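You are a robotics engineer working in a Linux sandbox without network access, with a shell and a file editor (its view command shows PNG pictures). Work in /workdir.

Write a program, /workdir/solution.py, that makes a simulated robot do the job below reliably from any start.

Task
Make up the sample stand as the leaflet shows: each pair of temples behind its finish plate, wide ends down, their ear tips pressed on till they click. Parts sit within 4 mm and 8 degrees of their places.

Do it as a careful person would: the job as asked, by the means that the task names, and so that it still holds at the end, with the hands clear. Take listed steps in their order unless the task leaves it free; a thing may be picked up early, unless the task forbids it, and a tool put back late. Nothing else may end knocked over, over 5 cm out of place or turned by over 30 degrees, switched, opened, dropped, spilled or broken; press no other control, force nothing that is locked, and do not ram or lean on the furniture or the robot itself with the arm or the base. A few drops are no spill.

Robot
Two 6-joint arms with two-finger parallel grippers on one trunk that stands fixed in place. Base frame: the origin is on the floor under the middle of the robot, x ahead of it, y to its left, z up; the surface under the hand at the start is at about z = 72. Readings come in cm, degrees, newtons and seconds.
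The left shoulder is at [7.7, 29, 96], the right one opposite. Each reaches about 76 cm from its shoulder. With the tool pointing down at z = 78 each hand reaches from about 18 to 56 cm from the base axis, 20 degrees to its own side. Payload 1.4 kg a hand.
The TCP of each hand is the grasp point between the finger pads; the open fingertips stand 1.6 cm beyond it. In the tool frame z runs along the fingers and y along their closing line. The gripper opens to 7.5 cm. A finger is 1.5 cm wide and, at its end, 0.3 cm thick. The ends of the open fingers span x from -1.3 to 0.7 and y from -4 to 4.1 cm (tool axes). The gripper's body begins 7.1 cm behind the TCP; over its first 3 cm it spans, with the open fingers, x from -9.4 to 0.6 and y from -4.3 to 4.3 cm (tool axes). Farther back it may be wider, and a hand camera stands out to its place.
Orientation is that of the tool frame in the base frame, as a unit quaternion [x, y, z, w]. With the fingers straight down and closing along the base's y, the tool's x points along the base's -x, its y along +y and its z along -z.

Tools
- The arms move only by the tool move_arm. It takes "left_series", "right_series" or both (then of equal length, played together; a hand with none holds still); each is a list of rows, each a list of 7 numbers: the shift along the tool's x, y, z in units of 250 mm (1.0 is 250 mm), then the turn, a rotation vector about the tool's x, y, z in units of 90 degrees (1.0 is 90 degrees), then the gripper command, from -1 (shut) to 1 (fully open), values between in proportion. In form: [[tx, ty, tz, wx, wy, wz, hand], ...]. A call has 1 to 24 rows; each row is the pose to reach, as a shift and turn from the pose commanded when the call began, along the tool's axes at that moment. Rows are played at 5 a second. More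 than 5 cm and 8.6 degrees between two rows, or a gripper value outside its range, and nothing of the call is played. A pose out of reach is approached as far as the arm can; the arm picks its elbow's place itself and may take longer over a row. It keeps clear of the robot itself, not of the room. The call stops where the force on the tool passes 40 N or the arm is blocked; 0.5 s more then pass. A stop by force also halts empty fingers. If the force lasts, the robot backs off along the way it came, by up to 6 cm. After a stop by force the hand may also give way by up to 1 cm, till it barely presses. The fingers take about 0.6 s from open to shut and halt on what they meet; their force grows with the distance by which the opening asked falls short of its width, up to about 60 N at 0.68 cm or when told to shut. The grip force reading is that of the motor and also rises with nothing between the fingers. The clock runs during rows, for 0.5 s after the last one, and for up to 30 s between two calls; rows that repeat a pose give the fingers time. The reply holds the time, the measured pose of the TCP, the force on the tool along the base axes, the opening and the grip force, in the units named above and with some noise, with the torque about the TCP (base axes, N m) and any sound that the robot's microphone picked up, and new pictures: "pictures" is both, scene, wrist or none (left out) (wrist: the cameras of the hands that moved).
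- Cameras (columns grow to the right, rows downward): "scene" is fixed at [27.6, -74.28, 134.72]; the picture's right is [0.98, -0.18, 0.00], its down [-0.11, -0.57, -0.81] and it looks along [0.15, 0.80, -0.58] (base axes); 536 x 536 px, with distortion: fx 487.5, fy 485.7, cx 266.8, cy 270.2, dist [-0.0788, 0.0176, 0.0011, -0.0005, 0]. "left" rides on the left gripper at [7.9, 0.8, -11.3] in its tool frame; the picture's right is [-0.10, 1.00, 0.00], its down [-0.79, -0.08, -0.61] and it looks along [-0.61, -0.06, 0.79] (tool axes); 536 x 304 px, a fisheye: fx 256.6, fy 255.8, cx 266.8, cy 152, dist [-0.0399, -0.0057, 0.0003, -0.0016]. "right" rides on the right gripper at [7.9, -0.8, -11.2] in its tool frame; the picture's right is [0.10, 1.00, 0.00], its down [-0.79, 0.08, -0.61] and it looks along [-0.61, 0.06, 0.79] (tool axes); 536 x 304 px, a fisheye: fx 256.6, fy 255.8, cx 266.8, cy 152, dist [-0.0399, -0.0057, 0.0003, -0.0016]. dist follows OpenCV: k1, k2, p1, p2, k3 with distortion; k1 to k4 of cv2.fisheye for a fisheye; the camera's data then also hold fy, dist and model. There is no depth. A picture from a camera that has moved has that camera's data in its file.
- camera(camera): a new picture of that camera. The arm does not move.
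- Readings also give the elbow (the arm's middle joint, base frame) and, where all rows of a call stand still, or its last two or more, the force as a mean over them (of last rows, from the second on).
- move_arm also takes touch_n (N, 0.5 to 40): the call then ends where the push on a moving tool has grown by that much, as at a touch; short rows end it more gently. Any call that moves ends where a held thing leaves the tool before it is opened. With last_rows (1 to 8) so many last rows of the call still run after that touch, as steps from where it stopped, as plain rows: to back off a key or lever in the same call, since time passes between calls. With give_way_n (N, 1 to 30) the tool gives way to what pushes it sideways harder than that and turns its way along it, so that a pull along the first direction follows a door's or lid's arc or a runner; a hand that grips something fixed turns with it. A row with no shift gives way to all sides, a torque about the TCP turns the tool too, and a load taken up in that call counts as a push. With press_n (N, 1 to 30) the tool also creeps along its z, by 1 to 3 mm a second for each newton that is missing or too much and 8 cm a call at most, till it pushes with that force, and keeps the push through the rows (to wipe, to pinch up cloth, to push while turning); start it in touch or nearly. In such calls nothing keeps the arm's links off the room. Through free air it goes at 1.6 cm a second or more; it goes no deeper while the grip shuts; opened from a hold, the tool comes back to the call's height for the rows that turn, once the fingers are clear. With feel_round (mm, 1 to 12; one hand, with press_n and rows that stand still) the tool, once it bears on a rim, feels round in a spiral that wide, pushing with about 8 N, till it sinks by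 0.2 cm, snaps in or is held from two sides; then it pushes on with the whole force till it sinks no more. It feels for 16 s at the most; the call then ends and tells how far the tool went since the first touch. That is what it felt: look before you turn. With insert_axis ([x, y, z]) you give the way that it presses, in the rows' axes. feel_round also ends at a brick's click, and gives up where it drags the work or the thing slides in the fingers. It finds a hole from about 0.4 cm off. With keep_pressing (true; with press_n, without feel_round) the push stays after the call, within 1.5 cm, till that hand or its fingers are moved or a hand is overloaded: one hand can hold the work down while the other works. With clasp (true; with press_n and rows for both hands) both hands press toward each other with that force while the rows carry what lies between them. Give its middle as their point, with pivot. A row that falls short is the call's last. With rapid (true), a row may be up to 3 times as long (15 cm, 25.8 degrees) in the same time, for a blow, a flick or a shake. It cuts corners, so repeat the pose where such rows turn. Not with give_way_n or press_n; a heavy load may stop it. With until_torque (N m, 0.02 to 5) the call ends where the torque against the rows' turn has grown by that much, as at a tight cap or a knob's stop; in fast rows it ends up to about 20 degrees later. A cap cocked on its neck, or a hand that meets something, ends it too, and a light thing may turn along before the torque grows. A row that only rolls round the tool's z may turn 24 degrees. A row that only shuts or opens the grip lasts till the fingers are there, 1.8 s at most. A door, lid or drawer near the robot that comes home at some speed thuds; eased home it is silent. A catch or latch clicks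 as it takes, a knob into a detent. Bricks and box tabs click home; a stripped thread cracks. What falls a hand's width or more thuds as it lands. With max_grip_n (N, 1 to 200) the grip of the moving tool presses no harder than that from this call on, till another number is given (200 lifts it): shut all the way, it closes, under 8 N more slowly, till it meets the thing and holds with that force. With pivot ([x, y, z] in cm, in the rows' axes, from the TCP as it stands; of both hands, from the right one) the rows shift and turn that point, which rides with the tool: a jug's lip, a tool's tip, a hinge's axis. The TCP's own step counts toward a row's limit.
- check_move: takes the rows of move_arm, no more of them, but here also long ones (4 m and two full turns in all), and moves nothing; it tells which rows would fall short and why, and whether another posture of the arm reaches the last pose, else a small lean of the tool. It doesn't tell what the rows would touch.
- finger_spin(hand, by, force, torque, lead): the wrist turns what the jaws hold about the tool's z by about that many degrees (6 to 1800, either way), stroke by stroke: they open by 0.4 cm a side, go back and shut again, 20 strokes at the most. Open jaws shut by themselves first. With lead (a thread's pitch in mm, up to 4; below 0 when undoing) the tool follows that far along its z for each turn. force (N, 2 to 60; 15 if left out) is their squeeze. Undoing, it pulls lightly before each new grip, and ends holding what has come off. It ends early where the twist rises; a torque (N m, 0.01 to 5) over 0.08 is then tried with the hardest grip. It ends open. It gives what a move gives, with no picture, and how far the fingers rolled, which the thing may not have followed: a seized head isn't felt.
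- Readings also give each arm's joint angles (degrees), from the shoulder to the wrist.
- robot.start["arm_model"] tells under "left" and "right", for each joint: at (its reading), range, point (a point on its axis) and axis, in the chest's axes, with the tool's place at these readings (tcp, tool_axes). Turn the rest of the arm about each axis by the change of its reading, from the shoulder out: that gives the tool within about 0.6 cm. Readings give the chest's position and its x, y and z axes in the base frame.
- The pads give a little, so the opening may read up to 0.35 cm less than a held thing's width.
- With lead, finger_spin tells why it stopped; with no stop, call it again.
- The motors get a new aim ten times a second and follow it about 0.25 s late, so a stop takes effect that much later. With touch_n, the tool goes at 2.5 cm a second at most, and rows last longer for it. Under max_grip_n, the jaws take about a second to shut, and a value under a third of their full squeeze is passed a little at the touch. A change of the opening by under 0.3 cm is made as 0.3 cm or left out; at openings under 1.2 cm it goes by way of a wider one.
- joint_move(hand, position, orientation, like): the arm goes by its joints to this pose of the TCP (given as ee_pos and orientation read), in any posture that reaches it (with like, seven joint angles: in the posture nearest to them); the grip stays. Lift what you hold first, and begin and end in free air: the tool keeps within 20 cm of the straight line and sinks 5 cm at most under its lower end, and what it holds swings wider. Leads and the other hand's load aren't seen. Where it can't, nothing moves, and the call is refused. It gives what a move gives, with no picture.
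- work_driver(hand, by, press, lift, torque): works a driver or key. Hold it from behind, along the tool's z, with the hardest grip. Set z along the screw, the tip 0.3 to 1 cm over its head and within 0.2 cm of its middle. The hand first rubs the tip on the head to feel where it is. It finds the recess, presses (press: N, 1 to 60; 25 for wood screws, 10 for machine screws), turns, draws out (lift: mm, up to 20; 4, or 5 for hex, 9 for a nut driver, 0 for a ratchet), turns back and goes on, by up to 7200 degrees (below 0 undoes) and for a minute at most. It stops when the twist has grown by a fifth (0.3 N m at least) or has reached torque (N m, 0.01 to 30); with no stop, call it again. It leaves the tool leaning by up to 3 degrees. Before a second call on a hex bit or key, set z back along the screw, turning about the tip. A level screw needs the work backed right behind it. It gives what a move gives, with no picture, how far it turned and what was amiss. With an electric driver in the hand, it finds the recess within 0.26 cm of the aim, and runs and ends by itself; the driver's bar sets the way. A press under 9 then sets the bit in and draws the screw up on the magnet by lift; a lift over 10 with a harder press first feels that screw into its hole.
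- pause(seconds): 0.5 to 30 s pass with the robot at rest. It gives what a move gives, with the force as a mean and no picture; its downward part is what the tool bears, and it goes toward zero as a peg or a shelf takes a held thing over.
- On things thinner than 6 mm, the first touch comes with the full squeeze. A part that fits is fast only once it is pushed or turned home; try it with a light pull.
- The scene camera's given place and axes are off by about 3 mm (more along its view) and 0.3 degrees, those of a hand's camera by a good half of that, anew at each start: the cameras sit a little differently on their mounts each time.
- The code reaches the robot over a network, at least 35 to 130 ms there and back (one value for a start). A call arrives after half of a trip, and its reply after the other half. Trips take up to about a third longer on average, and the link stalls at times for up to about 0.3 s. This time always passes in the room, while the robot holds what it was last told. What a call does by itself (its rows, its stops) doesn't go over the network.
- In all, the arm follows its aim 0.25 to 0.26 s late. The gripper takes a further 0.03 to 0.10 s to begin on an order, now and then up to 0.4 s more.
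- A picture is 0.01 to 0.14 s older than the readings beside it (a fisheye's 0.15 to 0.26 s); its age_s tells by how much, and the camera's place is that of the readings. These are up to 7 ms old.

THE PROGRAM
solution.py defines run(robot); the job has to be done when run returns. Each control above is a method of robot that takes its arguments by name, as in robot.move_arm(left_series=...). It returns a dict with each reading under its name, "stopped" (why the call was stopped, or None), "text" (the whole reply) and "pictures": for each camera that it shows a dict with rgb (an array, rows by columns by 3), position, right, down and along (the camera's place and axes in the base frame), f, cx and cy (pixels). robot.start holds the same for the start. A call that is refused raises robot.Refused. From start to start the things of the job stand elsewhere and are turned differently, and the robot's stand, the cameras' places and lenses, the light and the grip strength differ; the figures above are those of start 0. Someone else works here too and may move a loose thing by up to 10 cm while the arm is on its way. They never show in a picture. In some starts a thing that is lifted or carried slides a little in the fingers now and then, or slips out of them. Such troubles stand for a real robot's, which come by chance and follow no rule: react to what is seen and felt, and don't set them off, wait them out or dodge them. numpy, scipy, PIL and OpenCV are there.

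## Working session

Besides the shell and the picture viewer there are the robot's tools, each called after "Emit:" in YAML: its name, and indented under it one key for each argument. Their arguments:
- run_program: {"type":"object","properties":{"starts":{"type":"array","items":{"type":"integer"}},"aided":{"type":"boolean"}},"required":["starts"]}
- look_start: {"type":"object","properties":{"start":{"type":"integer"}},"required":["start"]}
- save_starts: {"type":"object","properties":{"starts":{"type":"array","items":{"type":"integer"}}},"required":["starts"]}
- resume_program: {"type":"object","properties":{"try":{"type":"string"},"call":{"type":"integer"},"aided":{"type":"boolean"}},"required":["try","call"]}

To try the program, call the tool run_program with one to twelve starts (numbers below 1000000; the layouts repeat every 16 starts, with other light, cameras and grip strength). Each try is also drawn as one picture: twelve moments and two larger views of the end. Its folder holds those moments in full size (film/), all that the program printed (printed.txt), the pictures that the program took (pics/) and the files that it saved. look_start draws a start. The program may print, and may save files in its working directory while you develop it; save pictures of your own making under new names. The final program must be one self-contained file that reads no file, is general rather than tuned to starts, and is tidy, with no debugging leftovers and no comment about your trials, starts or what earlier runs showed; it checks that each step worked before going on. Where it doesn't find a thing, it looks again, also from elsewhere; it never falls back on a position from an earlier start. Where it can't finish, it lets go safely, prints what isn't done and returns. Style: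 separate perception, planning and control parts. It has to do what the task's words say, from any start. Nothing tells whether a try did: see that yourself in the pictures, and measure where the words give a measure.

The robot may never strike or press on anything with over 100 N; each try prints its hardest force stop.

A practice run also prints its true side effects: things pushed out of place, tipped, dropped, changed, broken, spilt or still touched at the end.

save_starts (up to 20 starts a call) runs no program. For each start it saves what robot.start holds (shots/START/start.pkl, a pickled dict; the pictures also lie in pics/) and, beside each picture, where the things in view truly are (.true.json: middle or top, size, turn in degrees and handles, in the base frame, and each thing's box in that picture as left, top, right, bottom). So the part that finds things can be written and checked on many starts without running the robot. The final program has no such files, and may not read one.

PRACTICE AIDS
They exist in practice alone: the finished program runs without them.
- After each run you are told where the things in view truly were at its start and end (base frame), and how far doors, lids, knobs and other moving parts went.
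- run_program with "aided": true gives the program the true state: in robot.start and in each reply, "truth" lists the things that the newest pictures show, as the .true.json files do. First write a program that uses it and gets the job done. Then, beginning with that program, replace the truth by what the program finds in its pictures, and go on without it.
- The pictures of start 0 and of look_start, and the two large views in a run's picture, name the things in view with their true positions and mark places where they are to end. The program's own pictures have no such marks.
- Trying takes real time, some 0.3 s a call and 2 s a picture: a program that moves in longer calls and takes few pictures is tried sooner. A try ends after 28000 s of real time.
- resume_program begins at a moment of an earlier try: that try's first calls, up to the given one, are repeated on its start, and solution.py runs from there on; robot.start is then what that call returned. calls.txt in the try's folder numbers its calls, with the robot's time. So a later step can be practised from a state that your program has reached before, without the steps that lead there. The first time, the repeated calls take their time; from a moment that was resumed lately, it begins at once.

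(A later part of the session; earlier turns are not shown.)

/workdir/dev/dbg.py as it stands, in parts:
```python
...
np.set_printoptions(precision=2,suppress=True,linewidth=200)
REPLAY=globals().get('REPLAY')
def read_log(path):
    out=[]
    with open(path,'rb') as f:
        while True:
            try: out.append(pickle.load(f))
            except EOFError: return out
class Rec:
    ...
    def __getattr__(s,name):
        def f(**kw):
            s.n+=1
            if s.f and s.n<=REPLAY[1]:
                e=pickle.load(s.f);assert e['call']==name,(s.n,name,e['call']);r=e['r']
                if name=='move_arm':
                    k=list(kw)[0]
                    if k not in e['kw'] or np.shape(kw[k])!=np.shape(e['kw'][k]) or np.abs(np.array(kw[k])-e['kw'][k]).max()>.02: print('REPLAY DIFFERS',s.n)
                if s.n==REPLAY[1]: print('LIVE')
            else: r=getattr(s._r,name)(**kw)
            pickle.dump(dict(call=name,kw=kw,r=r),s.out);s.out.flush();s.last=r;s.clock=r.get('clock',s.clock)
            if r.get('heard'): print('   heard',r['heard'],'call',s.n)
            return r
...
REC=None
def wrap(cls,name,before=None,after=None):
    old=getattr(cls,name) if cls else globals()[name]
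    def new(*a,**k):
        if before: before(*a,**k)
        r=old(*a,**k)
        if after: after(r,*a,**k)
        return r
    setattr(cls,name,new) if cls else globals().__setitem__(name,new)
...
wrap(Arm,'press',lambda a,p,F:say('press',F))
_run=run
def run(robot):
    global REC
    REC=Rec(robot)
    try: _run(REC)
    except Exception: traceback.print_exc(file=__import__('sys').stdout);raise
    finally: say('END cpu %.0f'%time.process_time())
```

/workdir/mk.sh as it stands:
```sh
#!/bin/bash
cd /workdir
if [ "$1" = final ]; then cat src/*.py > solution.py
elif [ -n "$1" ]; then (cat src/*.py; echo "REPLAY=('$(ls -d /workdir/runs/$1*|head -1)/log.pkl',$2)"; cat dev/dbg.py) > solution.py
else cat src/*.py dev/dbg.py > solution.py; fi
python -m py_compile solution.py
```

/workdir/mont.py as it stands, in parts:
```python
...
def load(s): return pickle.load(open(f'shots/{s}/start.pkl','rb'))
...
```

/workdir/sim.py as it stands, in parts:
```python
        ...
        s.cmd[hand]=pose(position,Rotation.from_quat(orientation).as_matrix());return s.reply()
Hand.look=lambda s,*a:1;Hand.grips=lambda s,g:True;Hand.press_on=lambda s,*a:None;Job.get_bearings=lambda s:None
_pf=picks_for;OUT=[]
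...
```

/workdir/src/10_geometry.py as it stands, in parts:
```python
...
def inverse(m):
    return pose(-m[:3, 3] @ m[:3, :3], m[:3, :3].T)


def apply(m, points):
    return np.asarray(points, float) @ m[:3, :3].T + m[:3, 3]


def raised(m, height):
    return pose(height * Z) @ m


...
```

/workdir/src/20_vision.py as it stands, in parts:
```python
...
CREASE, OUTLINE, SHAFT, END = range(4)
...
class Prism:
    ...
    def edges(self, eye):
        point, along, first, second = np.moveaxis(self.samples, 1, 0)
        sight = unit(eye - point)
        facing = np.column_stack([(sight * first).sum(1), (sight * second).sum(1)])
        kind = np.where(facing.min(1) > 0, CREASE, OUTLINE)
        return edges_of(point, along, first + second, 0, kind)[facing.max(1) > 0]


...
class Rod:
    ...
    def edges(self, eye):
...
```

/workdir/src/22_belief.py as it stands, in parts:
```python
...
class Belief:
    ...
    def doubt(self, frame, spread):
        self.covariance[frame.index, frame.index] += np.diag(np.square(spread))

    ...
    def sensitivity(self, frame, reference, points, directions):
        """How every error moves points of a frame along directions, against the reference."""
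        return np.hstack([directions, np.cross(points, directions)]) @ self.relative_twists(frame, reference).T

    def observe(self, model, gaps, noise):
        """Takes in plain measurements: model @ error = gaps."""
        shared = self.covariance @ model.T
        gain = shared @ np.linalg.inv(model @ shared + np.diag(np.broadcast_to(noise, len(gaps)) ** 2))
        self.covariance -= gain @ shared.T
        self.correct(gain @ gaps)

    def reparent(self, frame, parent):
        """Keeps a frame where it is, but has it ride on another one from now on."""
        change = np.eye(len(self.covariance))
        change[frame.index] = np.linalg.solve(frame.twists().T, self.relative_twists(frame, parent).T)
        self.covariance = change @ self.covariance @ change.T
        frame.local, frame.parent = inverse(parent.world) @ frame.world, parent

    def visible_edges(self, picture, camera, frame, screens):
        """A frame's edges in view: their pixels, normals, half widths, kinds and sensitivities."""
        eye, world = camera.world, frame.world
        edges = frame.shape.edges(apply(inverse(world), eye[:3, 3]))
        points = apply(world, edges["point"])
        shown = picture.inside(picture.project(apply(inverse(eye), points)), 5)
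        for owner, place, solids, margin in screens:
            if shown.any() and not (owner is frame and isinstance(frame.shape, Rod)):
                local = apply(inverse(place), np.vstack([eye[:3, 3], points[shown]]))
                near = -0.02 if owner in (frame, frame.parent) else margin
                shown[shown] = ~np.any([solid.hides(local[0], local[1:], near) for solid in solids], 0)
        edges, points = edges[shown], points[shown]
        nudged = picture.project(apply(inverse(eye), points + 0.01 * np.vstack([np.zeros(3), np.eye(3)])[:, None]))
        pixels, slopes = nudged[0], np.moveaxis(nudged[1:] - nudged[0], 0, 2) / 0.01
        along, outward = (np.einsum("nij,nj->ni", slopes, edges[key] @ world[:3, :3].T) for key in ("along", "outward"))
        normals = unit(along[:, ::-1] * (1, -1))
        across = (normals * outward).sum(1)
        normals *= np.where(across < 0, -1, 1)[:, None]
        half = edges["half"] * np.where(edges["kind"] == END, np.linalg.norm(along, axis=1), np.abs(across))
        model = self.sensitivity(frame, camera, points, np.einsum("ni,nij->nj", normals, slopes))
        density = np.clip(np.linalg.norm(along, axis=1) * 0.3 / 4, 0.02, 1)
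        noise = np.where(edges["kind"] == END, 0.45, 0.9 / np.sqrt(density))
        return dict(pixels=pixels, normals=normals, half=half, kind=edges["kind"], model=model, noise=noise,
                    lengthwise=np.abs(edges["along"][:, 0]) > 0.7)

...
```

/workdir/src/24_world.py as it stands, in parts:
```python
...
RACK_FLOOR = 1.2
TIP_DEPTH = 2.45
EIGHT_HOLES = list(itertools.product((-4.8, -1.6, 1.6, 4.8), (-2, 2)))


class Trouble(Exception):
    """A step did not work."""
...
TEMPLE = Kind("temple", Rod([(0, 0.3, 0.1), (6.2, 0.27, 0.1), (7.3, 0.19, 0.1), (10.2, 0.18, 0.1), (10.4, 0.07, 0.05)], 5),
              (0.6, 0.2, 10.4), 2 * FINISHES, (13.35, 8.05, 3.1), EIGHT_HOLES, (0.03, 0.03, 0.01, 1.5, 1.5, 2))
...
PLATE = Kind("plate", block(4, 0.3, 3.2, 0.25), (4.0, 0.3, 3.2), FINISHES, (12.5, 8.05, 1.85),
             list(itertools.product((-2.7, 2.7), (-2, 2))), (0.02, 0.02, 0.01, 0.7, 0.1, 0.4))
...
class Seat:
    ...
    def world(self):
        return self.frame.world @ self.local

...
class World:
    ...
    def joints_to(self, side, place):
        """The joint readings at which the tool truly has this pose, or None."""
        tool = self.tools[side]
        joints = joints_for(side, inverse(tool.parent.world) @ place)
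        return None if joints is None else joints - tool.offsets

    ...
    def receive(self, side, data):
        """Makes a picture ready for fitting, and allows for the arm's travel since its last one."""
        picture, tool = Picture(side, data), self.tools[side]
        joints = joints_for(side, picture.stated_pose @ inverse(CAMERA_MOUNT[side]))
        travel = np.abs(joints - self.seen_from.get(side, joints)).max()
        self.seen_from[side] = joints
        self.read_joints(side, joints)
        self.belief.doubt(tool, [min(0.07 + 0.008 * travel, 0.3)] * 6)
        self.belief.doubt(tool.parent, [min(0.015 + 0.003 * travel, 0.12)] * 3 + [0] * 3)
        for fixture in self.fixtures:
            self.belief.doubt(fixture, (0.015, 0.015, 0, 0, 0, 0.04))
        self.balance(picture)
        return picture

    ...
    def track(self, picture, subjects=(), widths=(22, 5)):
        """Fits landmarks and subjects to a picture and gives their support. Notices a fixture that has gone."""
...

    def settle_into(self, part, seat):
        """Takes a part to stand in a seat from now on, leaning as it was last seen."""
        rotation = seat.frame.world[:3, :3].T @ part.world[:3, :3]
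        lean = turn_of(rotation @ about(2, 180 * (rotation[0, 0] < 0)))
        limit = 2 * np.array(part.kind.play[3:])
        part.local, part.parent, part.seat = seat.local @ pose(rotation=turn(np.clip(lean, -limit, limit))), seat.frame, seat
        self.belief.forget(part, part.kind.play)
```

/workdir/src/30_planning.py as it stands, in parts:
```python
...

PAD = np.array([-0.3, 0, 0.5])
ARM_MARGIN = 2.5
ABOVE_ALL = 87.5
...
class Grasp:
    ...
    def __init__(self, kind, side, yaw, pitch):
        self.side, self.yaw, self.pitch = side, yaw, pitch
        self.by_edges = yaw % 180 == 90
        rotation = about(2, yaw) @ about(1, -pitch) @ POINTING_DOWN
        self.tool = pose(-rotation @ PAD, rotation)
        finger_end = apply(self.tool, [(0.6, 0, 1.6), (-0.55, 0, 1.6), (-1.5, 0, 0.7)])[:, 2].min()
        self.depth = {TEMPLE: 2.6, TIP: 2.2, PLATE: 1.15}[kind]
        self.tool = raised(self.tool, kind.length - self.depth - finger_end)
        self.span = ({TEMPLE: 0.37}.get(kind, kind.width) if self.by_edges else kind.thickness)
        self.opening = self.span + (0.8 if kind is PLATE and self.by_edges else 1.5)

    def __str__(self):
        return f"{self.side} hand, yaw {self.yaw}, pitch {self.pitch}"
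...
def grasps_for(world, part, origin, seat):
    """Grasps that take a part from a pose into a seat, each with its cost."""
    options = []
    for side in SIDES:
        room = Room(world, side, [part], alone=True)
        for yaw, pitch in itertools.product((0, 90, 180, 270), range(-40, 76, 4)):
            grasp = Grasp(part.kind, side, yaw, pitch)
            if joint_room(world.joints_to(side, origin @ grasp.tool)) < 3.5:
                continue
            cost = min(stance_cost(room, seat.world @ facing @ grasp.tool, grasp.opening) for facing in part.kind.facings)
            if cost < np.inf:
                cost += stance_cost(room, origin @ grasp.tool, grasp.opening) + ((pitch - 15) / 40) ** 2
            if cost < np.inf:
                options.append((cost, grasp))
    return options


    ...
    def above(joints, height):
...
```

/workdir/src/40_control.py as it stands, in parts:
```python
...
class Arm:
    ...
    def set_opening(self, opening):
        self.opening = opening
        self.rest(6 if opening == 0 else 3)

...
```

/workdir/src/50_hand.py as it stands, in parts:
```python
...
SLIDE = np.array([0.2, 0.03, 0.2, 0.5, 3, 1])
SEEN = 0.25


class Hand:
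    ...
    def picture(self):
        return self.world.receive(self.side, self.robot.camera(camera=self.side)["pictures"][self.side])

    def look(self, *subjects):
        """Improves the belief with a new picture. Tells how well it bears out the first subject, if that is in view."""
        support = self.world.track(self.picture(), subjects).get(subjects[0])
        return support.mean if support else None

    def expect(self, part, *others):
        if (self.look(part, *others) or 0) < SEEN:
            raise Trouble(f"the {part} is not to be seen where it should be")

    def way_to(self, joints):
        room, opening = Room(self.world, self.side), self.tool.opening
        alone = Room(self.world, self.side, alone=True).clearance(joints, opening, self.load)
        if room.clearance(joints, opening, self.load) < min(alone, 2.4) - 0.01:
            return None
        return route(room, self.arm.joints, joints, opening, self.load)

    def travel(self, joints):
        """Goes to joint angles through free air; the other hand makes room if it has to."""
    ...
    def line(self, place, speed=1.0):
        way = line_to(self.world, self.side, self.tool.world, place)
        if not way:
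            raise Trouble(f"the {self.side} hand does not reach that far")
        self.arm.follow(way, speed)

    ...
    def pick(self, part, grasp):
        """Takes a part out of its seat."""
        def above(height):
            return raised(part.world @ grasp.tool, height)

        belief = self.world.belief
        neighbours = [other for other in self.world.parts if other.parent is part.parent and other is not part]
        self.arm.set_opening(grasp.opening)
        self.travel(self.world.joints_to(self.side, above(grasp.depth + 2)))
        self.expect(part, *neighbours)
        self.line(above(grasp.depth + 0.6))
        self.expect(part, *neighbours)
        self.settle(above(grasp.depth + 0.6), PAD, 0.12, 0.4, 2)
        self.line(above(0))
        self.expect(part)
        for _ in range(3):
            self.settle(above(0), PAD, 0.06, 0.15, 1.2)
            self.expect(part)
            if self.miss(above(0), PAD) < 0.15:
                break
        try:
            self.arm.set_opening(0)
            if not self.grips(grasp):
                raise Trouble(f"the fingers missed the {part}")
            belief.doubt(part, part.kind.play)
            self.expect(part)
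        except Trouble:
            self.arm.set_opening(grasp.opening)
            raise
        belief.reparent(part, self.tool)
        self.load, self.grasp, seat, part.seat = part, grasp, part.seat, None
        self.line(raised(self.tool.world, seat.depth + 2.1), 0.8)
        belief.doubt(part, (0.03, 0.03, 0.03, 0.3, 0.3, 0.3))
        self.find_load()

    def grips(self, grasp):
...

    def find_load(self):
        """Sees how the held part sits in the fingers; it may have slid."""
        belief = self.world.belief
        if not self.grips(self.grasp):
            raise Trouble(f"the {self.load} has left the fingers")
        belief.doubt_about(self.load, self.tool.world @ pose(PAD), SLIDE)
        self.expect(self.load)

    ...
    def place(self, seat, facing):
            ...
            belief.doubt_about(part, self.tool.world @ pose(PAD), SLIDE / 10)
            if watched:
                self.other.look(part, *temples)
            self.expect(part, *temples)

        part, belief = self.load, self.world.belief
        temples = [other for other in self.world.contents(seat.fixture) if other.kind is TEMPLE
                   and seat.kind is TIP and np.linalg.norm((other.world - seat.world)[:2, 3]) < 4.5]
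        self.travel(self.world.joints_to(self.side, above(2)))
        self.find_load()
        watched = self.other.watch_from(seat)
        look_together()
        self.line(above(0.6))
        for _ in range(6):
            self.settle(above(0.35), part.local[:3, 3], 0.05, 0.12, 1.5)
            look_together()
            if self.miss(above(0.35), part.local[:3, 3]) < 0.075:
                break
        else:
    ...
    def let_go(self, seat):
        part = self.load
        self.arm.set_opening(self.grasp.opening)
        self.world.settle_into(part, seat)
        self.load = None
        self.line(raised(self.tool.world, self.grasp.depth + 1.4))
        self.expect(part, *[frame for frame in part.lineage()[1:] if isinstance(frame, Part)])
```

```bash
cd /workdir; python - <<'E'
s=open('src/24_world.py').read()
s=s.replace('''        for fixture in self.fixtures:
            self.belief.doubt(fixture, (0.015, 0.015, 0, 0, 0, 0.04))
''','')
s=s.replace('''    def settle_into(self, part, seat):''','''    def loosen(self, fixture):
        """Allows for a fixture having been nudged."""
        self.belief.doubt(fixture, (0.06, 0.06, 0, 0, 0, 0.2))

    def take_into(self, part, tool):
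        """Has a part ride with a hand, midway between the fingers that have shut on it."""
        self.belief.doubt(part, part.kind.play)
        self.belief.reparent(part, tool)
        part.seat = None
        self.centre_between_fingers(part)

    def centre_between_fingers(self, part):
        tool = part.parent
        point = apply(part.world, [apply(inverse(part.local), PAD)[2] * Z])
        gap = -apply(inverse(tool.world), point)[:, 1]
        self.belief.observe(self.belief.sensitivity(part, tool, point, tool.world[None, :3, 1]), gap, 0.05)

    def settle_into(self, part, seat):''')
s=s.replace("TIP_DEPTH = 2.45\n","TIP_DEPTH = 2.45\nPAD = np.array([-0.3, 0, 0.5])\n")
open('src/24_world.py','w').write(s)
s=open('src/30_planning.py').read()
s=s.replace("PAD = np.array([-0.3, 0, 0.5])\n","")
s=s.replace('''        self.opening = self.span + (0.8 if kind is PLATE and self.by_edges else 1.5)
''','''        self.opening = self.span + (0.8 if kind is PLATE and self.by_edges else 1.5)
        self.cost = ((pitch - 15) / 40) ** 2 + 0.8 * (kind is TEMPLE and not self.by_edges)
''').replace("grasp.opening) + ((pitch - 15) / 40) ** 2","grasp.opening) + grasp.cost")
open('src/30_planning.py','w').write(s)
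s=open('src/22_belief.py').read()
s=s.replace('''        noise = np.where(edges["kind"] == END, 0.45, 0.9 / np.sqrt(density))
''','''        noise = np.where(edges["kind"] == END, 0.45, 0.9 / np.sqrt(density))
''')
open('src/22_belief.py','w').write(s)
s=open('src/50_hand.py').read()
s=s.replace("SEEN = 0.25\n","")
a=s.index("    def look(self");b=s.index("    def way_to(")
s=s[:a]+'''    def look(self, *subjects):
        """Improves the belief with a new picture. Gives the support for the first subject, if that is in view."""
        return self.world.track(self.picture(), subjects).get(subjects[0])

    def expect(self, part, *others):
        support = self.look(part, *others)
        if support and support.count >= 15 and support.mean < 0.1:
            raise Trouble(f"the {part} is not to be seen where it should be")

'''+s[b:]
a=s.index("        try:\n            self.arm.set_opening(0)");b=s.index("    def find_load(")
s=s[:a]+'''        self.arm.set_opening(0)
        if not self.grips(grasp):
            self.arm.set_opening(grasp.opening)
            raise Trouble(f"the fingers missed the {part}")
        seat, self.load, self.grasp = part.seat, part, grasp
        self.world.take_into(part, self.tool)
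        self.line(raised(self.tool.world, seat.depth + 2.1), 0.8)
        self.world.loosen(seat.fixture)
        self.find_load()

    def grips(self, grasp):
        return max(grasp.span - 0.4, 0.04) < self.tool.opening < grasp.span + 0.3

'''+s[b:]
s=s.replace('''        belief = self.world.belief
        neighbours''','''        neighbours''')
s=s.replace('''        self.travel(self.world.joints_to(self.side, above(grasp.depth + 2)))
''','''        self.travel(self.world.joints_to(self.side, above(grasp.depth + 2)))
        self.world.loosen(part.seat.fixture)
''')
s=s.replace('''        self.travel(self.world.joints_to(self.side, above(2)))
''','''        self.travel(self.world.joints_to(self.side, above(2)))
        self.world.loosen(seat.fixture)
''')
s=s.replace('''        self.load = None
        self.line(''','''        self.load = None
        self.world.loosen(seat.fixture)
        self.line(''')
open('src/50_hand.py','w').write(s)

s=open('dev/dbg.py').read()
s=s.replace("REPLAY=globals().get('REPLAY')\n","""REPLAY=globals().get('REPLAY')
import builtins
DEV=None
def print(*a,**k):
    if a and str(a[0]).startswith(('Giving','Not done')): builtins.print(*a)
    builtins.print(*a,file=DEV,flush=True)
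""")
s=s.replace("""                e=pickle.load(s.f);assert""","""                e=pickle.load(s.f)
                while e['call']=='event': e=pickle.load(s.f)
                assert""")
s=s.replace("_run=run\n","""DEPTH=[0]
def event(cls,name):
    old=getattr(cls,name) if cls else globals()[name]
    def enc(x):
        if isinstance(x,Frame): return ('F',x.index.start//6)
        if isinstance(x,Seat): return ('S',x.kind.name,x.frame.index.start//6,x.local[:3,3],x.depth,x.colour)
        if isinstance(x,(Picture,dict)): return ('P',)
        if isinstance(x,World): return ('W',)
        if isinstance(x,Belief): return ('B',)
        if isinstance(x,(tuple,list)): return ('L',[enc(y) for y in x])
        return ('V',x)
    def new(*a,**k):
        if not DEPTH[0] and WORLD:
            W=WORLD[0];pickle.dump(dict(call='event',cls=cls and cls.__name__,name=name,a=[enc(x) for x in a],k=k,n=REC.n,known=[f.known for f in W.fixtures],
                arms={h:(t.joints,t.opening) for h,t in W.tools.items()}),REC.out)
        DEPTH[0]+=1
        try: return old(*a,**k)
        finally: DEPTH[0]-=1
    setattr(cls,name,new) if cls else globals().__setitem__(name,new)
WORLD=[]
wrap(Job,'__init__',after=lambda r,J,robot:WORLD.append(J.world))
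for n in ('receive','track','calibrate_mount','loosen','take_into','settle_into'): event(World,n)
for n in ('doubt','doubt_about','reparent','forget'): event(Belief,n)
for n in ('locate','name_colours'): event(None,n)
_run=run
""")
s=s.replace("    global REC\n    REC=Rec(robot)","    global REC,DEV\n    DEV=open('dev.txt','w');REC=Rec(robot)")
open('dev/dbg.py','w').write(s)
E
./mk.sh; timeout 200 python sim.py 6 10
```

```text
Traceback (most recent call last):
  File "/workdir/sim.py", line 56, in <module>
    try: J.make_up();J.withdraw()
         ~~~~~~~~~^^
  File "/workdir/src/60_job.py", line 144, in make_up
    self.persist(functools.partial(self.fill, seat))
    ~~~~~~~~~~~~^^^^^^^^^^^^^^^^^^^^^^^^^^^^^^^^^^^^
  File "/workdir/src/60_job.py", line 103, in persist
    return action(attempt)
  File "/workdir/src/60_job.py", line 121, in fill
    hand.pick(part, grasp)
    ~~~~~~~~~^^^^^^^^^^^^^
  File "/workdir/src/50_hand.py", line 86, in pick
    self.expect(part, *neighbours)
    ~~~~~~~~~~~^^^^^^^^^^^^^^^^^^^
  File "/workdir/src/50_hand.py", line 27, in expect
    if support and support.count >= 15 and support.mean < 0.1:
                   ^^^^^^^^^^^^^
AttributeError: 'int' object has no attribute 'count'
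```

Emit:
run_program:
  starts: [0,2,21,22]
  aided: true

```text
start 0: the program ran to its end; ended at 682 s after 584 calls; force stops 0; side effects: ts temple is still touched; picture: runs/020_start0/film.png
truly, at the start (base frame, cm): sample stand middle [53.5, 2.6, 73.9], turned -85.0 degrees; gold finish plate middle [60.9, -21.5, 74.8], turned -84.0 degrees; gold temple middle [45.3, 30.0, 78.4], turned -67.0 degrees; gold temple middle [42.9, 25.5, 78.4], turned -67.0 degrees; nickel finish plate middle [56.9, -21.9, 74.8], turned -84.0 degrees; nickel temple middle [40.7, 31.5, 78.4], turned -67.0 degrees; nickel temple middle [47.8, 24.1, 78.4], turned -67.0 degrees; copper finish plate middle [61.4, -26.9, 74.8], turned -84.0 degrees; copper temple middle [44.1, 22.5, 78.4], turned -67.0 degrees; copper temple middle [44.1, 32.9, 78.4], turned -67.0 degrees; black finish plate middle [57.5, -27.3, 74.8], turned -84.0 degrees; black temple middle [46.6, 27.1, 78.4], turned -67.0 degrees; black temple middle [42.0, 28.6, 78.4], turned -67.0 degrees; brown ear tip middle [35.4, -23.6, 76.0], turned -56.0 degrees; brown ear tip middle [40.5, -24.0, 76.0], turned -56.0 degrees; blue ear tip middle [36.9, -18.7, 76.0], turned -56.0 degrees
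truly, at the end (base frame, cm): sample stand middle [53.5, 2.6, 73.9], turned -85.0 degrees; gold finish plate middle [60.9, -21.5, 74.8], turned -84.0 degrees; gold temple middle [54.8, 15.2, 79.2], turned -85.0 degrees; gold temple middle [55.4, 12.0, 79.2], turned -84.0 degrees; nickel finish plate middle [56.9, -21.9, 74.8], turned -84.0 degrees; nickel temple middle [55.6, 8.1, 79.2], turned -84.0 degrees; nickel temple middle [55.8, 4.8, 79.2], turned -85.0 degrees; copper finish plate middle [61.4, -26.9, 74.8], turned -84.0 degrees; black finish plate middle [57.5, -27.3, 74.8], turned -84.0 degrees; black temple middle [26.6, 48.7, 95.8], turned -40.0 degrees; brown ear tip middle [35.4, -23.6, 76.0], turned -56.0 degrees; brown ear tip middle [40.5, -24.0, 76.0], turned -56.0 degrees; blue ear tip middle [36.9, -18.7, 76.0], turned -56.0 degrees; blue ear tip middle [39.0, -28.9, 76.0], turned -56.0 degrees; green ear tip middle [33.6, -21.0, 76.0], turned -56.0 degrees; green ear tip middle [38.7, -21.4, 76.0], turned -56.0 degrees
Giving up: too many attempts failed

start 2: the program ran to its end; ended at 917 s after 752 calls; force stops 0; side effects: ts temple is still touched; picture: runs/020_start2/film.png
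truly, at the start (base frame, cm): sample stand middle [47.5, 1.9, 73.9], turned -78.0 degrees; gold finish plate middle [61.4, -21.5, 74.8], turned -109.0 degrees; gold temple middle [51.1, 28.6, 78.4], turned -85.0 degrees; gold temple middle [47.4, 25.0, 78.4], turned -85.0 degrees; nickel finish plate middle [57.6, -20.2, 74.8], turned -109.0 degrees; nickel temple middle [47.2, 31.5, 78.4], turned -85.0 degrees; nickel temple middle [51.6, 22.2, 78.4], turned -85.0 degrees; copper finish plate middle [59.6, -26.6, 74.8], turned -109.0 degrees; copper temple middle [47.6, 21.9, 78.4], turned -85.0 degrees; copper temple middle [50.8, 31.8, 78.4], turned -85.0 degrees; black finish plate middle [55.8, -25.3, 74.8], turned -109.0 degrees; black temple middle [51.4, 25.4, 78.4], turned -85.0 degrees; black temple middle [47.4, 28.3, 78.4], turned -85.0 degrees; brown ear tip middle [43.1, -21.1, 76.0], turned -82.0 degrees; brown ear tip middle [47.5, -23.7, 76.0], turned -82.0 degrees; blue ear tip middle [46.6, -17.4, 76.0], turned -82.0 degrees
truly, at the end (base frame, cm): sample stand middle [47.5, 1.9, 73.9], turned -78.0 degrees; gold finish plate middle [61.4, -21.5, 74.8], turned -109.0 degrees; gold temple middle [47.4, 14.6, 79.2], turned -78.0 degrees; gold temple middle [48.1, 11.5, 79.2], turned -77.0 degrees; nickel finish plate middle [57.6, -20.2, 74.8], turned -109.0 degrees; nickel temple middle [49.4, 4.4, 79.2], turned -78.0 degrees; nickel temple middle [48.9, 7.6, 79.2], turned -77.0 degrees; copper finish plate middle [59.6, -26.6, 74.8], turned -109.0 degrees; copper temple middle [50.8, 31.8, 78.4], turned -85.0 degrees; black finish plate middle [55.8, -25.3, 74.8], turned -109.0 degrees; black temple middle [51.4, 25.4, 78.4], turned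 -85.0 degrees; black temple middle [26.6, 48.4, 95.6], turned -45.0 degrees; brown ear tip middle [43.1, -21.1, 76.0], turned -82.0 degrees; brown ear tip middle [47.5, -23.7, 76.0], turned -82.0 degrees; blue ear tip middle [46.6, -17.4, 76.0], turned -82.0 degrees; blue ear tip middle [44.0, -27.4, 76.0], turned -82.0 degrees
Giving up: too many attempts failed

start 21: the program ran to its end; ended at 1245 s after 1030 calls; force stops 0; side effects: ts temple is still touched; picture: runs/020_start21/film.png
truly, at the start (base frame, cm): sample stand middle [64.0, 3.4, 73.9], turned -85.0 degrees; gold finish plate middle [69.2, -20.5, 74.8], turned -115.0 degrees; gold temple middle [50.4, 22.3, 78.4], turned -75.0 degrees; gold temple middle [47.4, 18.1, 78.4], turned -75.0 degrees; nickel finish plate middle [65.6, -18.8, 74.8], turned -115.0 degrees; nickel temple middle [46.0, 24.4, 78.4], turned -75.0 degrees; nickel temple middle [52.1, 16.1, 78.4], turned -75.0 degrees; copper finish plate middle [66.9, -25.3, 74.8], turned -115.0 degrees; copper temple middle [48.2, 15.1, 78.4], turned -75.0 degrees; copper temple middle [49.5, 25.4, 78.4], turned -75.0 degrees; black finish plate middle [63.3, -23.6, 74.8], turned -115.0 degrees; black temple middle [51.2, 19.2, 78.4], turned -75.0 degrees; black temple middle [46.9, 21.3, 78.4], turned -75.0 degrees; brown ear tip middle [42.6, -16.8, 76.0], turned -98.0 degrees; brown ear tip middle [46.1, -20.5, 76.0], turned -98.0 degrees; blue ear tip middle [47.0, -14.2, 76.0], turned -98.0 degrees
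truly, at the end (base frame, cm): sample stand middle [64.0, 3.4, 73.9], turned -85.0 degrees; gold finish plate middle [69.2, -20.5, 74.8], turned -115.0 degrees; gold temple middle [26.5, 50.7, 94.8], turned -47.0 degrees; gold temple middle [65.7, 12.8, 79.2], turned -84.0 degrees; nickel finish plate middle [65.6, -18.8, 74.8], turned -115.0 degrees; nickel temple middle [66.3, 5.6, 79.2], turned -85.0 degrees; nickel temple middle [65.8, 8.8, 79.2], turned -85.0 degrees; copper finish plate middle [66.9, -25.3, 74.8], turned -115.0 degrees; black finish plate middle [63.3, -23.6, 74.8], turned -115.0 degrees; brown ear tip middle [42.6, -16.8, 76.0], turned -98.0 degrees; brown ear tip middle [46.1, -20.5, 76.0], turned -98.0 degrees; blue ear tip middle [47.0, -14.2, 76.0], turned -98.0 degrees; blue ear tip middle [41.7, -23.1, 76.0], turned -98.0 degrees; green ear tip middle [43.0, -13.6, 76.0], turned -98.0 degrees; green ear tip middle [46.6, -17.3, 76.0], turned -98.0 degrees; red ear tip middle [45.7, -23.7, 76.0], turned -98.0 degrees
Giving up: too many attempts failed

start 22: the program ran to its end; ended at 347 s after 273 calls; force stops 0; side effects: ts temple is still touched; picture: runs/020_start22/film.png
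truly, at the start (base frame, cm): sample stand middle [41.4, 1.5, 73.9], turned 163.0 degrees; gold finish plate middle [53.1, -15.8, 74.8], turned -90.0 degrees; gold temple middle [51.1, 25.8, 78.4], turned -94.0 degrees; gold temple middle [46.9, 22.8, 78.4], turned -94.0 degrees; nickel finish plate middle [49.1, -15.8, 74.8], turned -90.0 degrees; nickel temple middle [47.7, 29.2, 78.4], turned -94.0 degrees; nickel temple middle [50.7, 19.4, 78.4], turned -94.0 degrees; copper finish plate middle [53.1, -21.2, 74.8], turned -90.0 degrees; copper temple middle [46.7, 19.6, 78.4], turned -94.0 degrees; copper temple middle [51.3, 29.0, 78.4], turned -94.0 degrees; black finish plate middle [49.1, -21.2, 74.8], turned -90.0 degrees; black temple middle [50.9, 22.6, 78.4], turned -94.0 degrees; black temple middle [47.5, 26.0, 78.4], turned -94.0 degrees; brown ear tip middle [35.3, -16.1, 76.0], turned -78.0 degrees; brown ear tip middle [39.9, -18.4, 76.0], turned -78.0 degrees; blue ear tip middle [38.5, -12.2, 76.0], turned -78.0 degrees
truly, at the end (base frame, cm): sample stand middle [41.4, 1.5, 73.9], turned 163.0 degrees; gold finish plate middle [53.1, -15.8, 74.8], turned -90.0 degrees; gold temple middle [51.1, 25.8, 78.4], turned -94.0 degrees; gold temple middle [26.5, 51.9, 95.0], turned 46.0 degrees; nickel finish plate middle [49.1, -15.8, 74.8], turned -90.0 degrees; nickel temple middle [47.7, 29.2, 78.4], turned -94.0 degrees; nickel temple middle [50.7, 19.4, 78.4], turned -94.0 degrees; copper finish plate middle [53.1, -21.2, 74.8], turned -90.0 degrees; copper temple middle [46.7, 19.6, 78.4], turned -94.0 degrees; copper temple middle [51.3, 29.0, 78.4], turned -94.0 degrees; black finish plate middle [49.1, -21.2, 74.8], turned -90.0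 degrees; black temple middle [50.9, 22.6, 78.4], turned -94.0 degrees; black temple middle [47.5, 26.0, 78.4], turned -94.0 degrees; brown ear tip middle [35.3, -16.1, 76.0], turned -78.0 degrees; brown ear tip middle [39.9, -18.4, 76.0], turned -78.0 degrees; blue ear tip middle [38.5, -12.2, 76.0], turned -78.0 degrees
Giving up: too many attempts failed
```

```bash
cd /workdir; sed -i 's/Hand.look=lambda s,\*a:1;/Hand.look=lambda s,*a:None;/' sim.py; for s in 0 2 21 22; do echo == $s; grep -h "Trying" runs/020_start$s/dev.txt | sort | uniq -c; done; grep -A26 PLACE runs/020_start22/dev.txt | head -50 | cut -c1-150
```

```text
== 0
      8 Trying again: the black temple did not go in
      1 Trying again: the gold temple does not come to rest over its place
      2 Trying again: the nickel temple did not go in
== 2
      3 Trying again: the black temple did not go in
      5 Trying again: the black temple does not come to rest over its place
      1 Trying again: the nickel temple did not go in
== 21
      6 Trying again: the gold temple did not go in
      3 Trying again: the gold temple does not come to rest over its place
      1 Trying again: the left hand does not reach that far
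      1 Trying again: the left hand has no free way
      6 Trying again: the nickel temple did not go in
      1 Trying again: the nickel temple does not come to rest over its place
      2 Trying again: the stand is not where it was
== 22
      3 Trying again: the gold temple did not go in
      1 Trying again: the gold temple does not come to rest over its place
      1 Trying again: the left hand has no free way
      3 Trying again: the plate rack is not where it was
[33 54s] PLACE gold temple stand [-12.4   2.6   2. ] gold
Trying again: the left hand has no free way
[38 64s] PLACE gold temple stand [-12.4   2.6   2. ] gold
  40 l sta 0.87/53 ear 0.51/37 pla 0.53/131 | mv [-4.   1.2 -6.4] 0.90/36 T-e [-0.16  0.31 -0.05] tilt 2(1) z 77.0
  42 r sta 0.57/374 tem 0.50/139 ear 0.78/47 pla 0.59/53 | mv [-0.1 -2.9  1.1] 0.82/32 T-e [0.12 0.26 0.04] tilt 2(1) z 77.1
  43 l sta 0.84/53 ear 0.51/36 pla 0.52/131 | mv [1.4 0.6 0.2] 0.90/37 T-e [-0.02  0.07 -0.02] tilt 2(1) z 77.1
  53 r sta 0.57/374 tem 0.48/134 ear 0.80/47 pla 0.54/53 | mv [-0.1 -0.5 -0. ] 0.78/32 T-e [-0.03  0.08 -0.11] tilt 0(1) z 76.1
  54 l sta 0.85/56 ear 0.44/34 pla 0.53/136 | mv [ 0.1  1.5 -0.4] 0.91/37 T-e [ 0.07 -0.   -0.08] tilt 0(1) z 76.1
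  63 r sta 0.57/372 tem 0.48/133 ear 0.81/47 pla 0.52/53 | mv [-0.1 -0.4  0. ] 0.81/33 T-e [ 0.01 -0.02 -0.02] tilt 1(1) z 76.3
  64 l sta 0.84/54 ear 0.54/22 pla 0.51/124 | mv [1.1 0.6 0.6] 0.90/37 T-e [-0.05 -0.05 -0.05] tilt 1(1) z 76.3
  73 r sta 0.57/372 tem 0.48/132 ear 0.82/47 pla 0.53/53 | mv [-0. -0.  0.] 0.76/32 T-e [-0.03 -0.05 -0.03] tilt 1(1) z 75.9
  74 l sta 0.83/60 ear 0.44/33 pla 0.55/136 | mv [ 0.1  0.3 -0.3] 0.92/37 T-e [-0.03 -0.02  0.04] tilt 1(1) z 75.9
  79 r sta 0.57/373 tem 0.47/133 ear 0.82/47 pla 0.51/53 | mv [-0.  -0.2  0.1] 0.79/33 T-e [-0.01 -0.18  0.  ] tilt 1(1) z 76.2
  80 l sta 0.83/56 ear 0.46/29 pla 0.54/127 | mv [-0.5 -1.3  0.2] 0.90/37 T-e [ 0.05 -0.   -0.06] tilt 1(1) z 76.2
  82 r sta 0.56/373 tem 0.47/133 ear 0.81/47 pla 0.51/53 | mv [-0.1 -0.1 -0.1] 0.80/33 T-e [ 0.02 -0.   -0.02] tilt 0(0) z 76.2
  83 l sta 0.84/55 ear 0.44/32 pla 0.56/132 | mv [0.5 0.4 0.1] 0.89/37 T-e [-0.01 -0.   -0.05] tilt 0(0) z 76.2
  86 r sta 0.56/373 tem 0.48/132 ear 0.82/47 pla 0.50/53 | mv [-0.  -0.1  0. ] 0.78/32 T-e [-0.02  0.02 -0.04] tilt 0(0) z 75.8
  87 l sta 0.84/57 ear 0.49/30 pla 0.57/133 | mv [ 0.   0.5 -0.2] 0.93/36 T-e [-0.05  0.02 -0.03] tilt 0(0) z 75.8
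   entry [-0.22  0.08  1.83] limit 1.8
Trying again: the gold temple did not go in
[91 125s] PLACE gold temple stand [-12.4   2.6   2. ] gold
  93 l sta 0.83/58 ear 0.45/35 pla 0.57/140 | mv [ 0.1  1.8 -0.9] 0.90/37 T-e [-0.06  0.04 -0.04] tilt 1(2) z 76.6
  95 r sta 0.57/376 tem 0.51/156 ear 0.81/48 pla 0.55/57 | mv [-0.7 -1.5 -0.7] 0.77/33 T-e [-0.03  0.01 -0.01] tilt 1(1) z 76.7
  96 l sta 0.83/58 ear 0.44/35 pla 0.54/139 | mv [-0.1  0.2  0. ] 0.91/37 T-e [-0.04 -0.06 -0.04] tilt 1(1) z 76.7
  101 r sta 0.58/372 tem 0.51/156 ear 0.78/47 pla 0.51/54 | mv [ 0.9 -0.1  0.6] 0.83/33 T-e [-0.05 -0.14  0.11] tilt 0(0) z 76.3
  102 l sta 0.87/53 ear 0.43/31 pla 0.55/129 | mv [ 0.1 -1.4  1. ] 0.90/37 T-e [-0.08  0.04 -0.  ] tilt 0(0) z 76.3
  109 r sta 0.58/373 tem 0.50/156 ear 0.81/47 pla 0.56/54 | mv [-0.1  0.2 -0.1] 0.83/33 T-e [ 0.06 -0.01 -0.04] tilt 0(0) z 76.1
  110 l sta 0.84/57 ear 0.71/6 pla 0.55/127 | mv [ 0.5  0.1 -0.1] 0.90/37 T-e [-0.02  0.02 -0.07] tilt 0(0) z 76.1
  116 r sta 0.58/374 tem 0.48/156 ear 0.80/46 pla 0.53/55 | mv [-0.  -0.   0.1] 0.77/33 T-e [-0.   -0.13 -0.06] tilt 0(0) z 76.1
  117 l sta 0.85/58 ear 0.57/21 pla 0.55/128 | mv [-0.5 -0.9  0.1] 0.92/37 T-e [ 0.03 -0.03 -0.05] tilt 0(1) z 76.1
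  120 r sta 0.58/373 tem 0.46/156 ear 0.80/46 pla 0.53/54 | mv [0.1 0.2 0.1] 0.81/33 T-e [-0.08 -0.12 -0.07] tilt 0(0) z 76.1
  121 l sta 0.84/57 ear 0.58/22 pla 0.56/128 | mv [-0.3 -0.6 -0.1] 0.91/37 T-e [-0.04 -0.04 -0.05] tilt 0(0) z 76.1
  124 r sta 0.57/374 tem 0.47/156 ear 0.82/46 pla 0.51/54 | mv [ 0. -0. -0.] 0.80/31 T-e [-0.02 -0.03  0.03] tilt 0(0) z 75.5
  125 l sta 0.87/61 ear 0.59/23 pla 0.54/137 | mv [0.4 0.7 0.3] 0.92/35 T-e [-0.07 -0.04 -0.01] tilt 0(0) z 75.5
   entry [-0.02  0.04  1.51] limit 1.8
  127 r sta 0.57/373 tem 0.49/154 ear 0.82/46 pla 0.53/54 | mv [ 0. -0.  0.] 0.84/28 T-e [ 0.02 -0.1  -0.04] tilt 0(0) z 74.7
  128 l sta 0.85/66 ear 0.51/30 pla 0.48/147 | mv [-0.5 -0.1  0. ] 0.93/32 T-e [ 0.03 -0.03 -0.06] tilt 0(0) z 74.7
   entry [-0.05  0.04  0.76] limit 0.45
Trying again: the gold temple did not go in
[132 165s] PLACE gold temple stand [-12.4   2.6   2. ] gold
  134 l sta 0.86/56 ear 0.43/34 pla 0.57/139 | mv [-0.2  0.8 -0.9] 0.91/37 T-e [-0.09  0.05 -0.07] tilt 1(1) z 76.6
  136 r sta 0.57/372 tem 0.52/156 ear 0.78/47 pla 0.52/55 | mv [ 0.  -0.4 -0.1] 0.83/33 T-e [ 0.05  0.02 -0.02] tilt 1(1) z 76.7
  137 l sta 0.85/56 ear 0.44/34 pla 0.58/139 | mv [-0.   0.2  0. ] 0.91/37 T-e [ 0.04  0.04 -0.03] tilt 1(1) z 76.7
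  147 r sta 0.57/373 tem 0.51/156 ear 0.83/46 pla 0.50/54 | mv [-0.1  0.3 -0.2] 0.79/33 T-e [ 0.   -0.11 -0.05] tilt 0(0) z 76.0
  148 l sta 0.85/56 ear 0.57/22 pla 0.56/128 | mv [ 0.8 -0.4  0.5] 0.91/37 T-e [-0.06 -0.01 -0.07] tilt 0(0) z 76.0
  157 r sta 0.58/374 tem 0.51/156 ear 0.82/45 pla 0.52/52 | mv [ 0.  -0.3  0.1] 0.79/33 T-e [ 0.    0.01 -0.03] tilt 0(0) z 76.0
  158 l sta 0.83/57 ear 0.52/27 pla 0.55/135 | mv [0.  0.8 0.1] 0.91/37 T-e [-0.03 -0.02 -0.05] tilt 0(0) z 76.0
  164 r sta 0.58/373 tem 0.51/156 ear 0.81/44 pla 0.53/51 | mv [-0.   0.   0.2] 0.81/33 T-e [-0.07 -0.21  0.01] tilt 0(0) z 76.1
  165 l sta 0.84/56 ear 0.41/30 pla 0.55/132 | mv [-0.7 -1.9  0.1] 0.90/37 T-e [-0.01 -0.   -0.03] tilt 0(0) z 76.1
  174 r sta 0.57/373 tem 0.52/156 ear 0.83/44 pla 0.53/51 | mv [-0.1  0.1  0. ] 0.80/33 T-e [ 0.07  0.01 -0.05] tilt 0(0) z 76.0
```

```bash
cd /workdir; for s in 0 2 21; do echo == $s; grep -h "Trying\|entry\|PICK\|placed" runs/020_start$s/dev.txt | sed 's/Trying again: the/ !/; s/   entry//; s/ limit//; s/temple//' | tr '\n' ' ' | sed 's/\[[0-9]* [0-9]*s\] PICK/\n&/g' | cut -c1-620; echo; done
```

```text
== 0

[17 35s] PICK nickel  left hand, yaw 90, pitch 32  [0.   0.04 1.52] 1.8  [-0.01  0.05  0.34] 0.45 [68 98s] placed [ 3.38 -0.44  0.03] cpu 14 
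[68 98s] PICK nickel  left hand, yaw 90, pitch 28  [0.2  0.39 1.89] 1.8  ! nickel  did not go in  [0.01 0.16 1.63] 1.8  [0.02 0.08 0.48] 0.45  ! nickel  did not go in  [-0.01  0.09  1.24] 1.8  [-0.05  0.06  0.04] 0.45 [158 192s] placed [ 2.38 -0.47  0.5 ] cpu 20 
[158 192s] PICK gold  left hand, yaw 90, pitch 24  ! gold  does not come to rest over its place  [0.05 0.11 1.45] 1.8  [-0.01  0.17 -0.06] 0.45 [234 273s] placed [-1.1  -0.01  0.27] cpu 25 
[234 273s] PICK gold  left hand, yaw 90, pitch 24  [0.06 0.04 1.38] 1.8  [-0.    0.07 -0.06] 0.45 [287 330s] placed [2.36 0.04 0.25] cpu 28 
[287 330s] PICK black  left hand, yaw 90, pitch 56  [0.29 0.12 2.2 ] 1.8  ! black  did not go in  [0.29 0.13 1.9 ] 1.8  ! black  did not go in  [0.09 0.1  1.81] 1.8  ! black  did not go in  [0.1  0.22 1.7 ] 1.8  [0.2  0.42 1.71] 0.45  ! black  did not go in  [-0.   -0.02  1.61] 1.8  [0.43 0.56 1.58] 0.45  ! black  did not go in  [0.05 0.09 1.62] 1.8  [0.19 0.37 1.57] 0.45  ! black  did not go in  [0.08 0.04 1.61] 1.8  [0.25 0.39 1.67] 0.45  ! black  did not go in  [0.08 0.07 1.65] 1.8  [0.3  0.47 1.61] 0.45  ! black  did not go in 

== 2

[25 50s] PICK nickel  left hand, yaw 90, pitch 24  [0.03 0.05 1.63] 1.8  [-0.06 -0.12  0.83] 0.45  ! nickel  did not go in  [-0.03 -0.11  1.64] 1.8  [-0.09 -0.11  0.17] 0.45 [143 185s] placed [2.26 0.19 0.29] cpu 20 
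[143 185s] PICK nickel  left hand, yaw 90, pitch 24  [ 0.04 -0.09  1.58] 1.8  [ 0.03 -0.06  0.12] 0.45 [189 236s] placed [-0.78  0.11  0.27] cpu 23 
[189 236s] PICK gold  left hand, yaw 90, pitch 20  [0.07 0.11 1.39] 1.8  [ 0.01  0.15 -0.05] 0.45 [250 304s] placed [-0.15  0.07  0.58] cpu 27 
[250 304s] PICK gold  left hand, yaw 90, pitch 24  [0.08 0.01 1.51] 1.8  [0.   0.1  0.29] 0.45 [305 364s] placed [-0.08  0.13  0.38] cpu 31 
[305 364s] PICK black  left hand, yaw 90, pitch 52  ! black  does not come to rest over its place  ! black  does not come to rest over its place  [-0.21  0.08  1.68] 1.8  [-0.27  0.15  0.19] 0.45  ! black  did not go in  [0.25 0.15 2.11] 1.8  ! black  did not go in  ! black  does not come to rest over its place  [-0.26  0.13  1.4 ] 1.8  ! black  did not go in  ! black  does not come to rest over its place  ! black  does not come to rest over its place 

== 21

[19 41s] PICK nickel  left hand, yaw 90, pitch 52  ! left hand has no free way  [0.15 0.3  1.91] 1.8  ! nickel  did not go in  ! stand is not where it was  [0.08 0.32 1.75] 1.8  ! nickel  did not go in  [-0.02  0.1   1.45] 1.8  [0.   0.25 1.41] 0.45  ! nickel  did not go in  [-0.11  0.08  1.16] 1.8  [0.01 0.06 0.41] 0.45 [238 314s] placed [0.78 0.06 0.5 ] cpu 25 
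[238 314s] PICK nickel  left hand, yaw 90, pitch 44  [-0.03  0.03  1.61] 1.8  [-0.02  0.07  0.56] 0.45  ! nickel  did not go in  ! left hand does not reach that far  [0.01 0.01 1.17] 1.9  [-0.06  0.09  0.07] 0.45 [316 405s] placed [ 0.41 -0.27  0.49] cpu 30 
[316 405s] PICK nickel  left hand, yaw 90, pitch 44  [0.11 0.31 2.01] 1.8  ! nickel  did not go in  ! stand is not where it was  [0.03 0.06 1.84] 1.8  ! nickel  did not go in  ! nickel  does not come to rest over its place  [ 0.02 -0.06  1.6 ] 1.8  [-0.05 -0.02  0.26] 0.45 [538 674s] placed [ 3.47 -0.39 -0.  ] cpu 42 
[538 674s] PICK gold  left hand, yaw 90, pitch 44  [0.05 0.16 1.76] 1.8  [0.08 0.12 1.72] 0.45  ! gold  did not go in  [ 0.03 -0.11  1.22] 1.8  [0.09 0.   0.29] 0.45 [637 784s] placed [-0.    0.27  0.52] cpu 47 
[637 784s] PICK gold  left hand, yaw 90, pitch 36  ! gold  does not come to rest over its place  ! gold  does not come to rest over its place  [0.16 0.36 2.27] 1.8  ! gold  did not go in  [0.08 0.16 1.86] 1.8  ! gold  did not go in  [0.12 0.59 2.5 ] 1.8  ! gold  did not go in  ! gold  does not come to rest over its place  [0.19 0.48 1.94] 1.8  ! gold  did not go in  [0.07 0.23 1.94] 1.8  ! gold  did not go in 
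```

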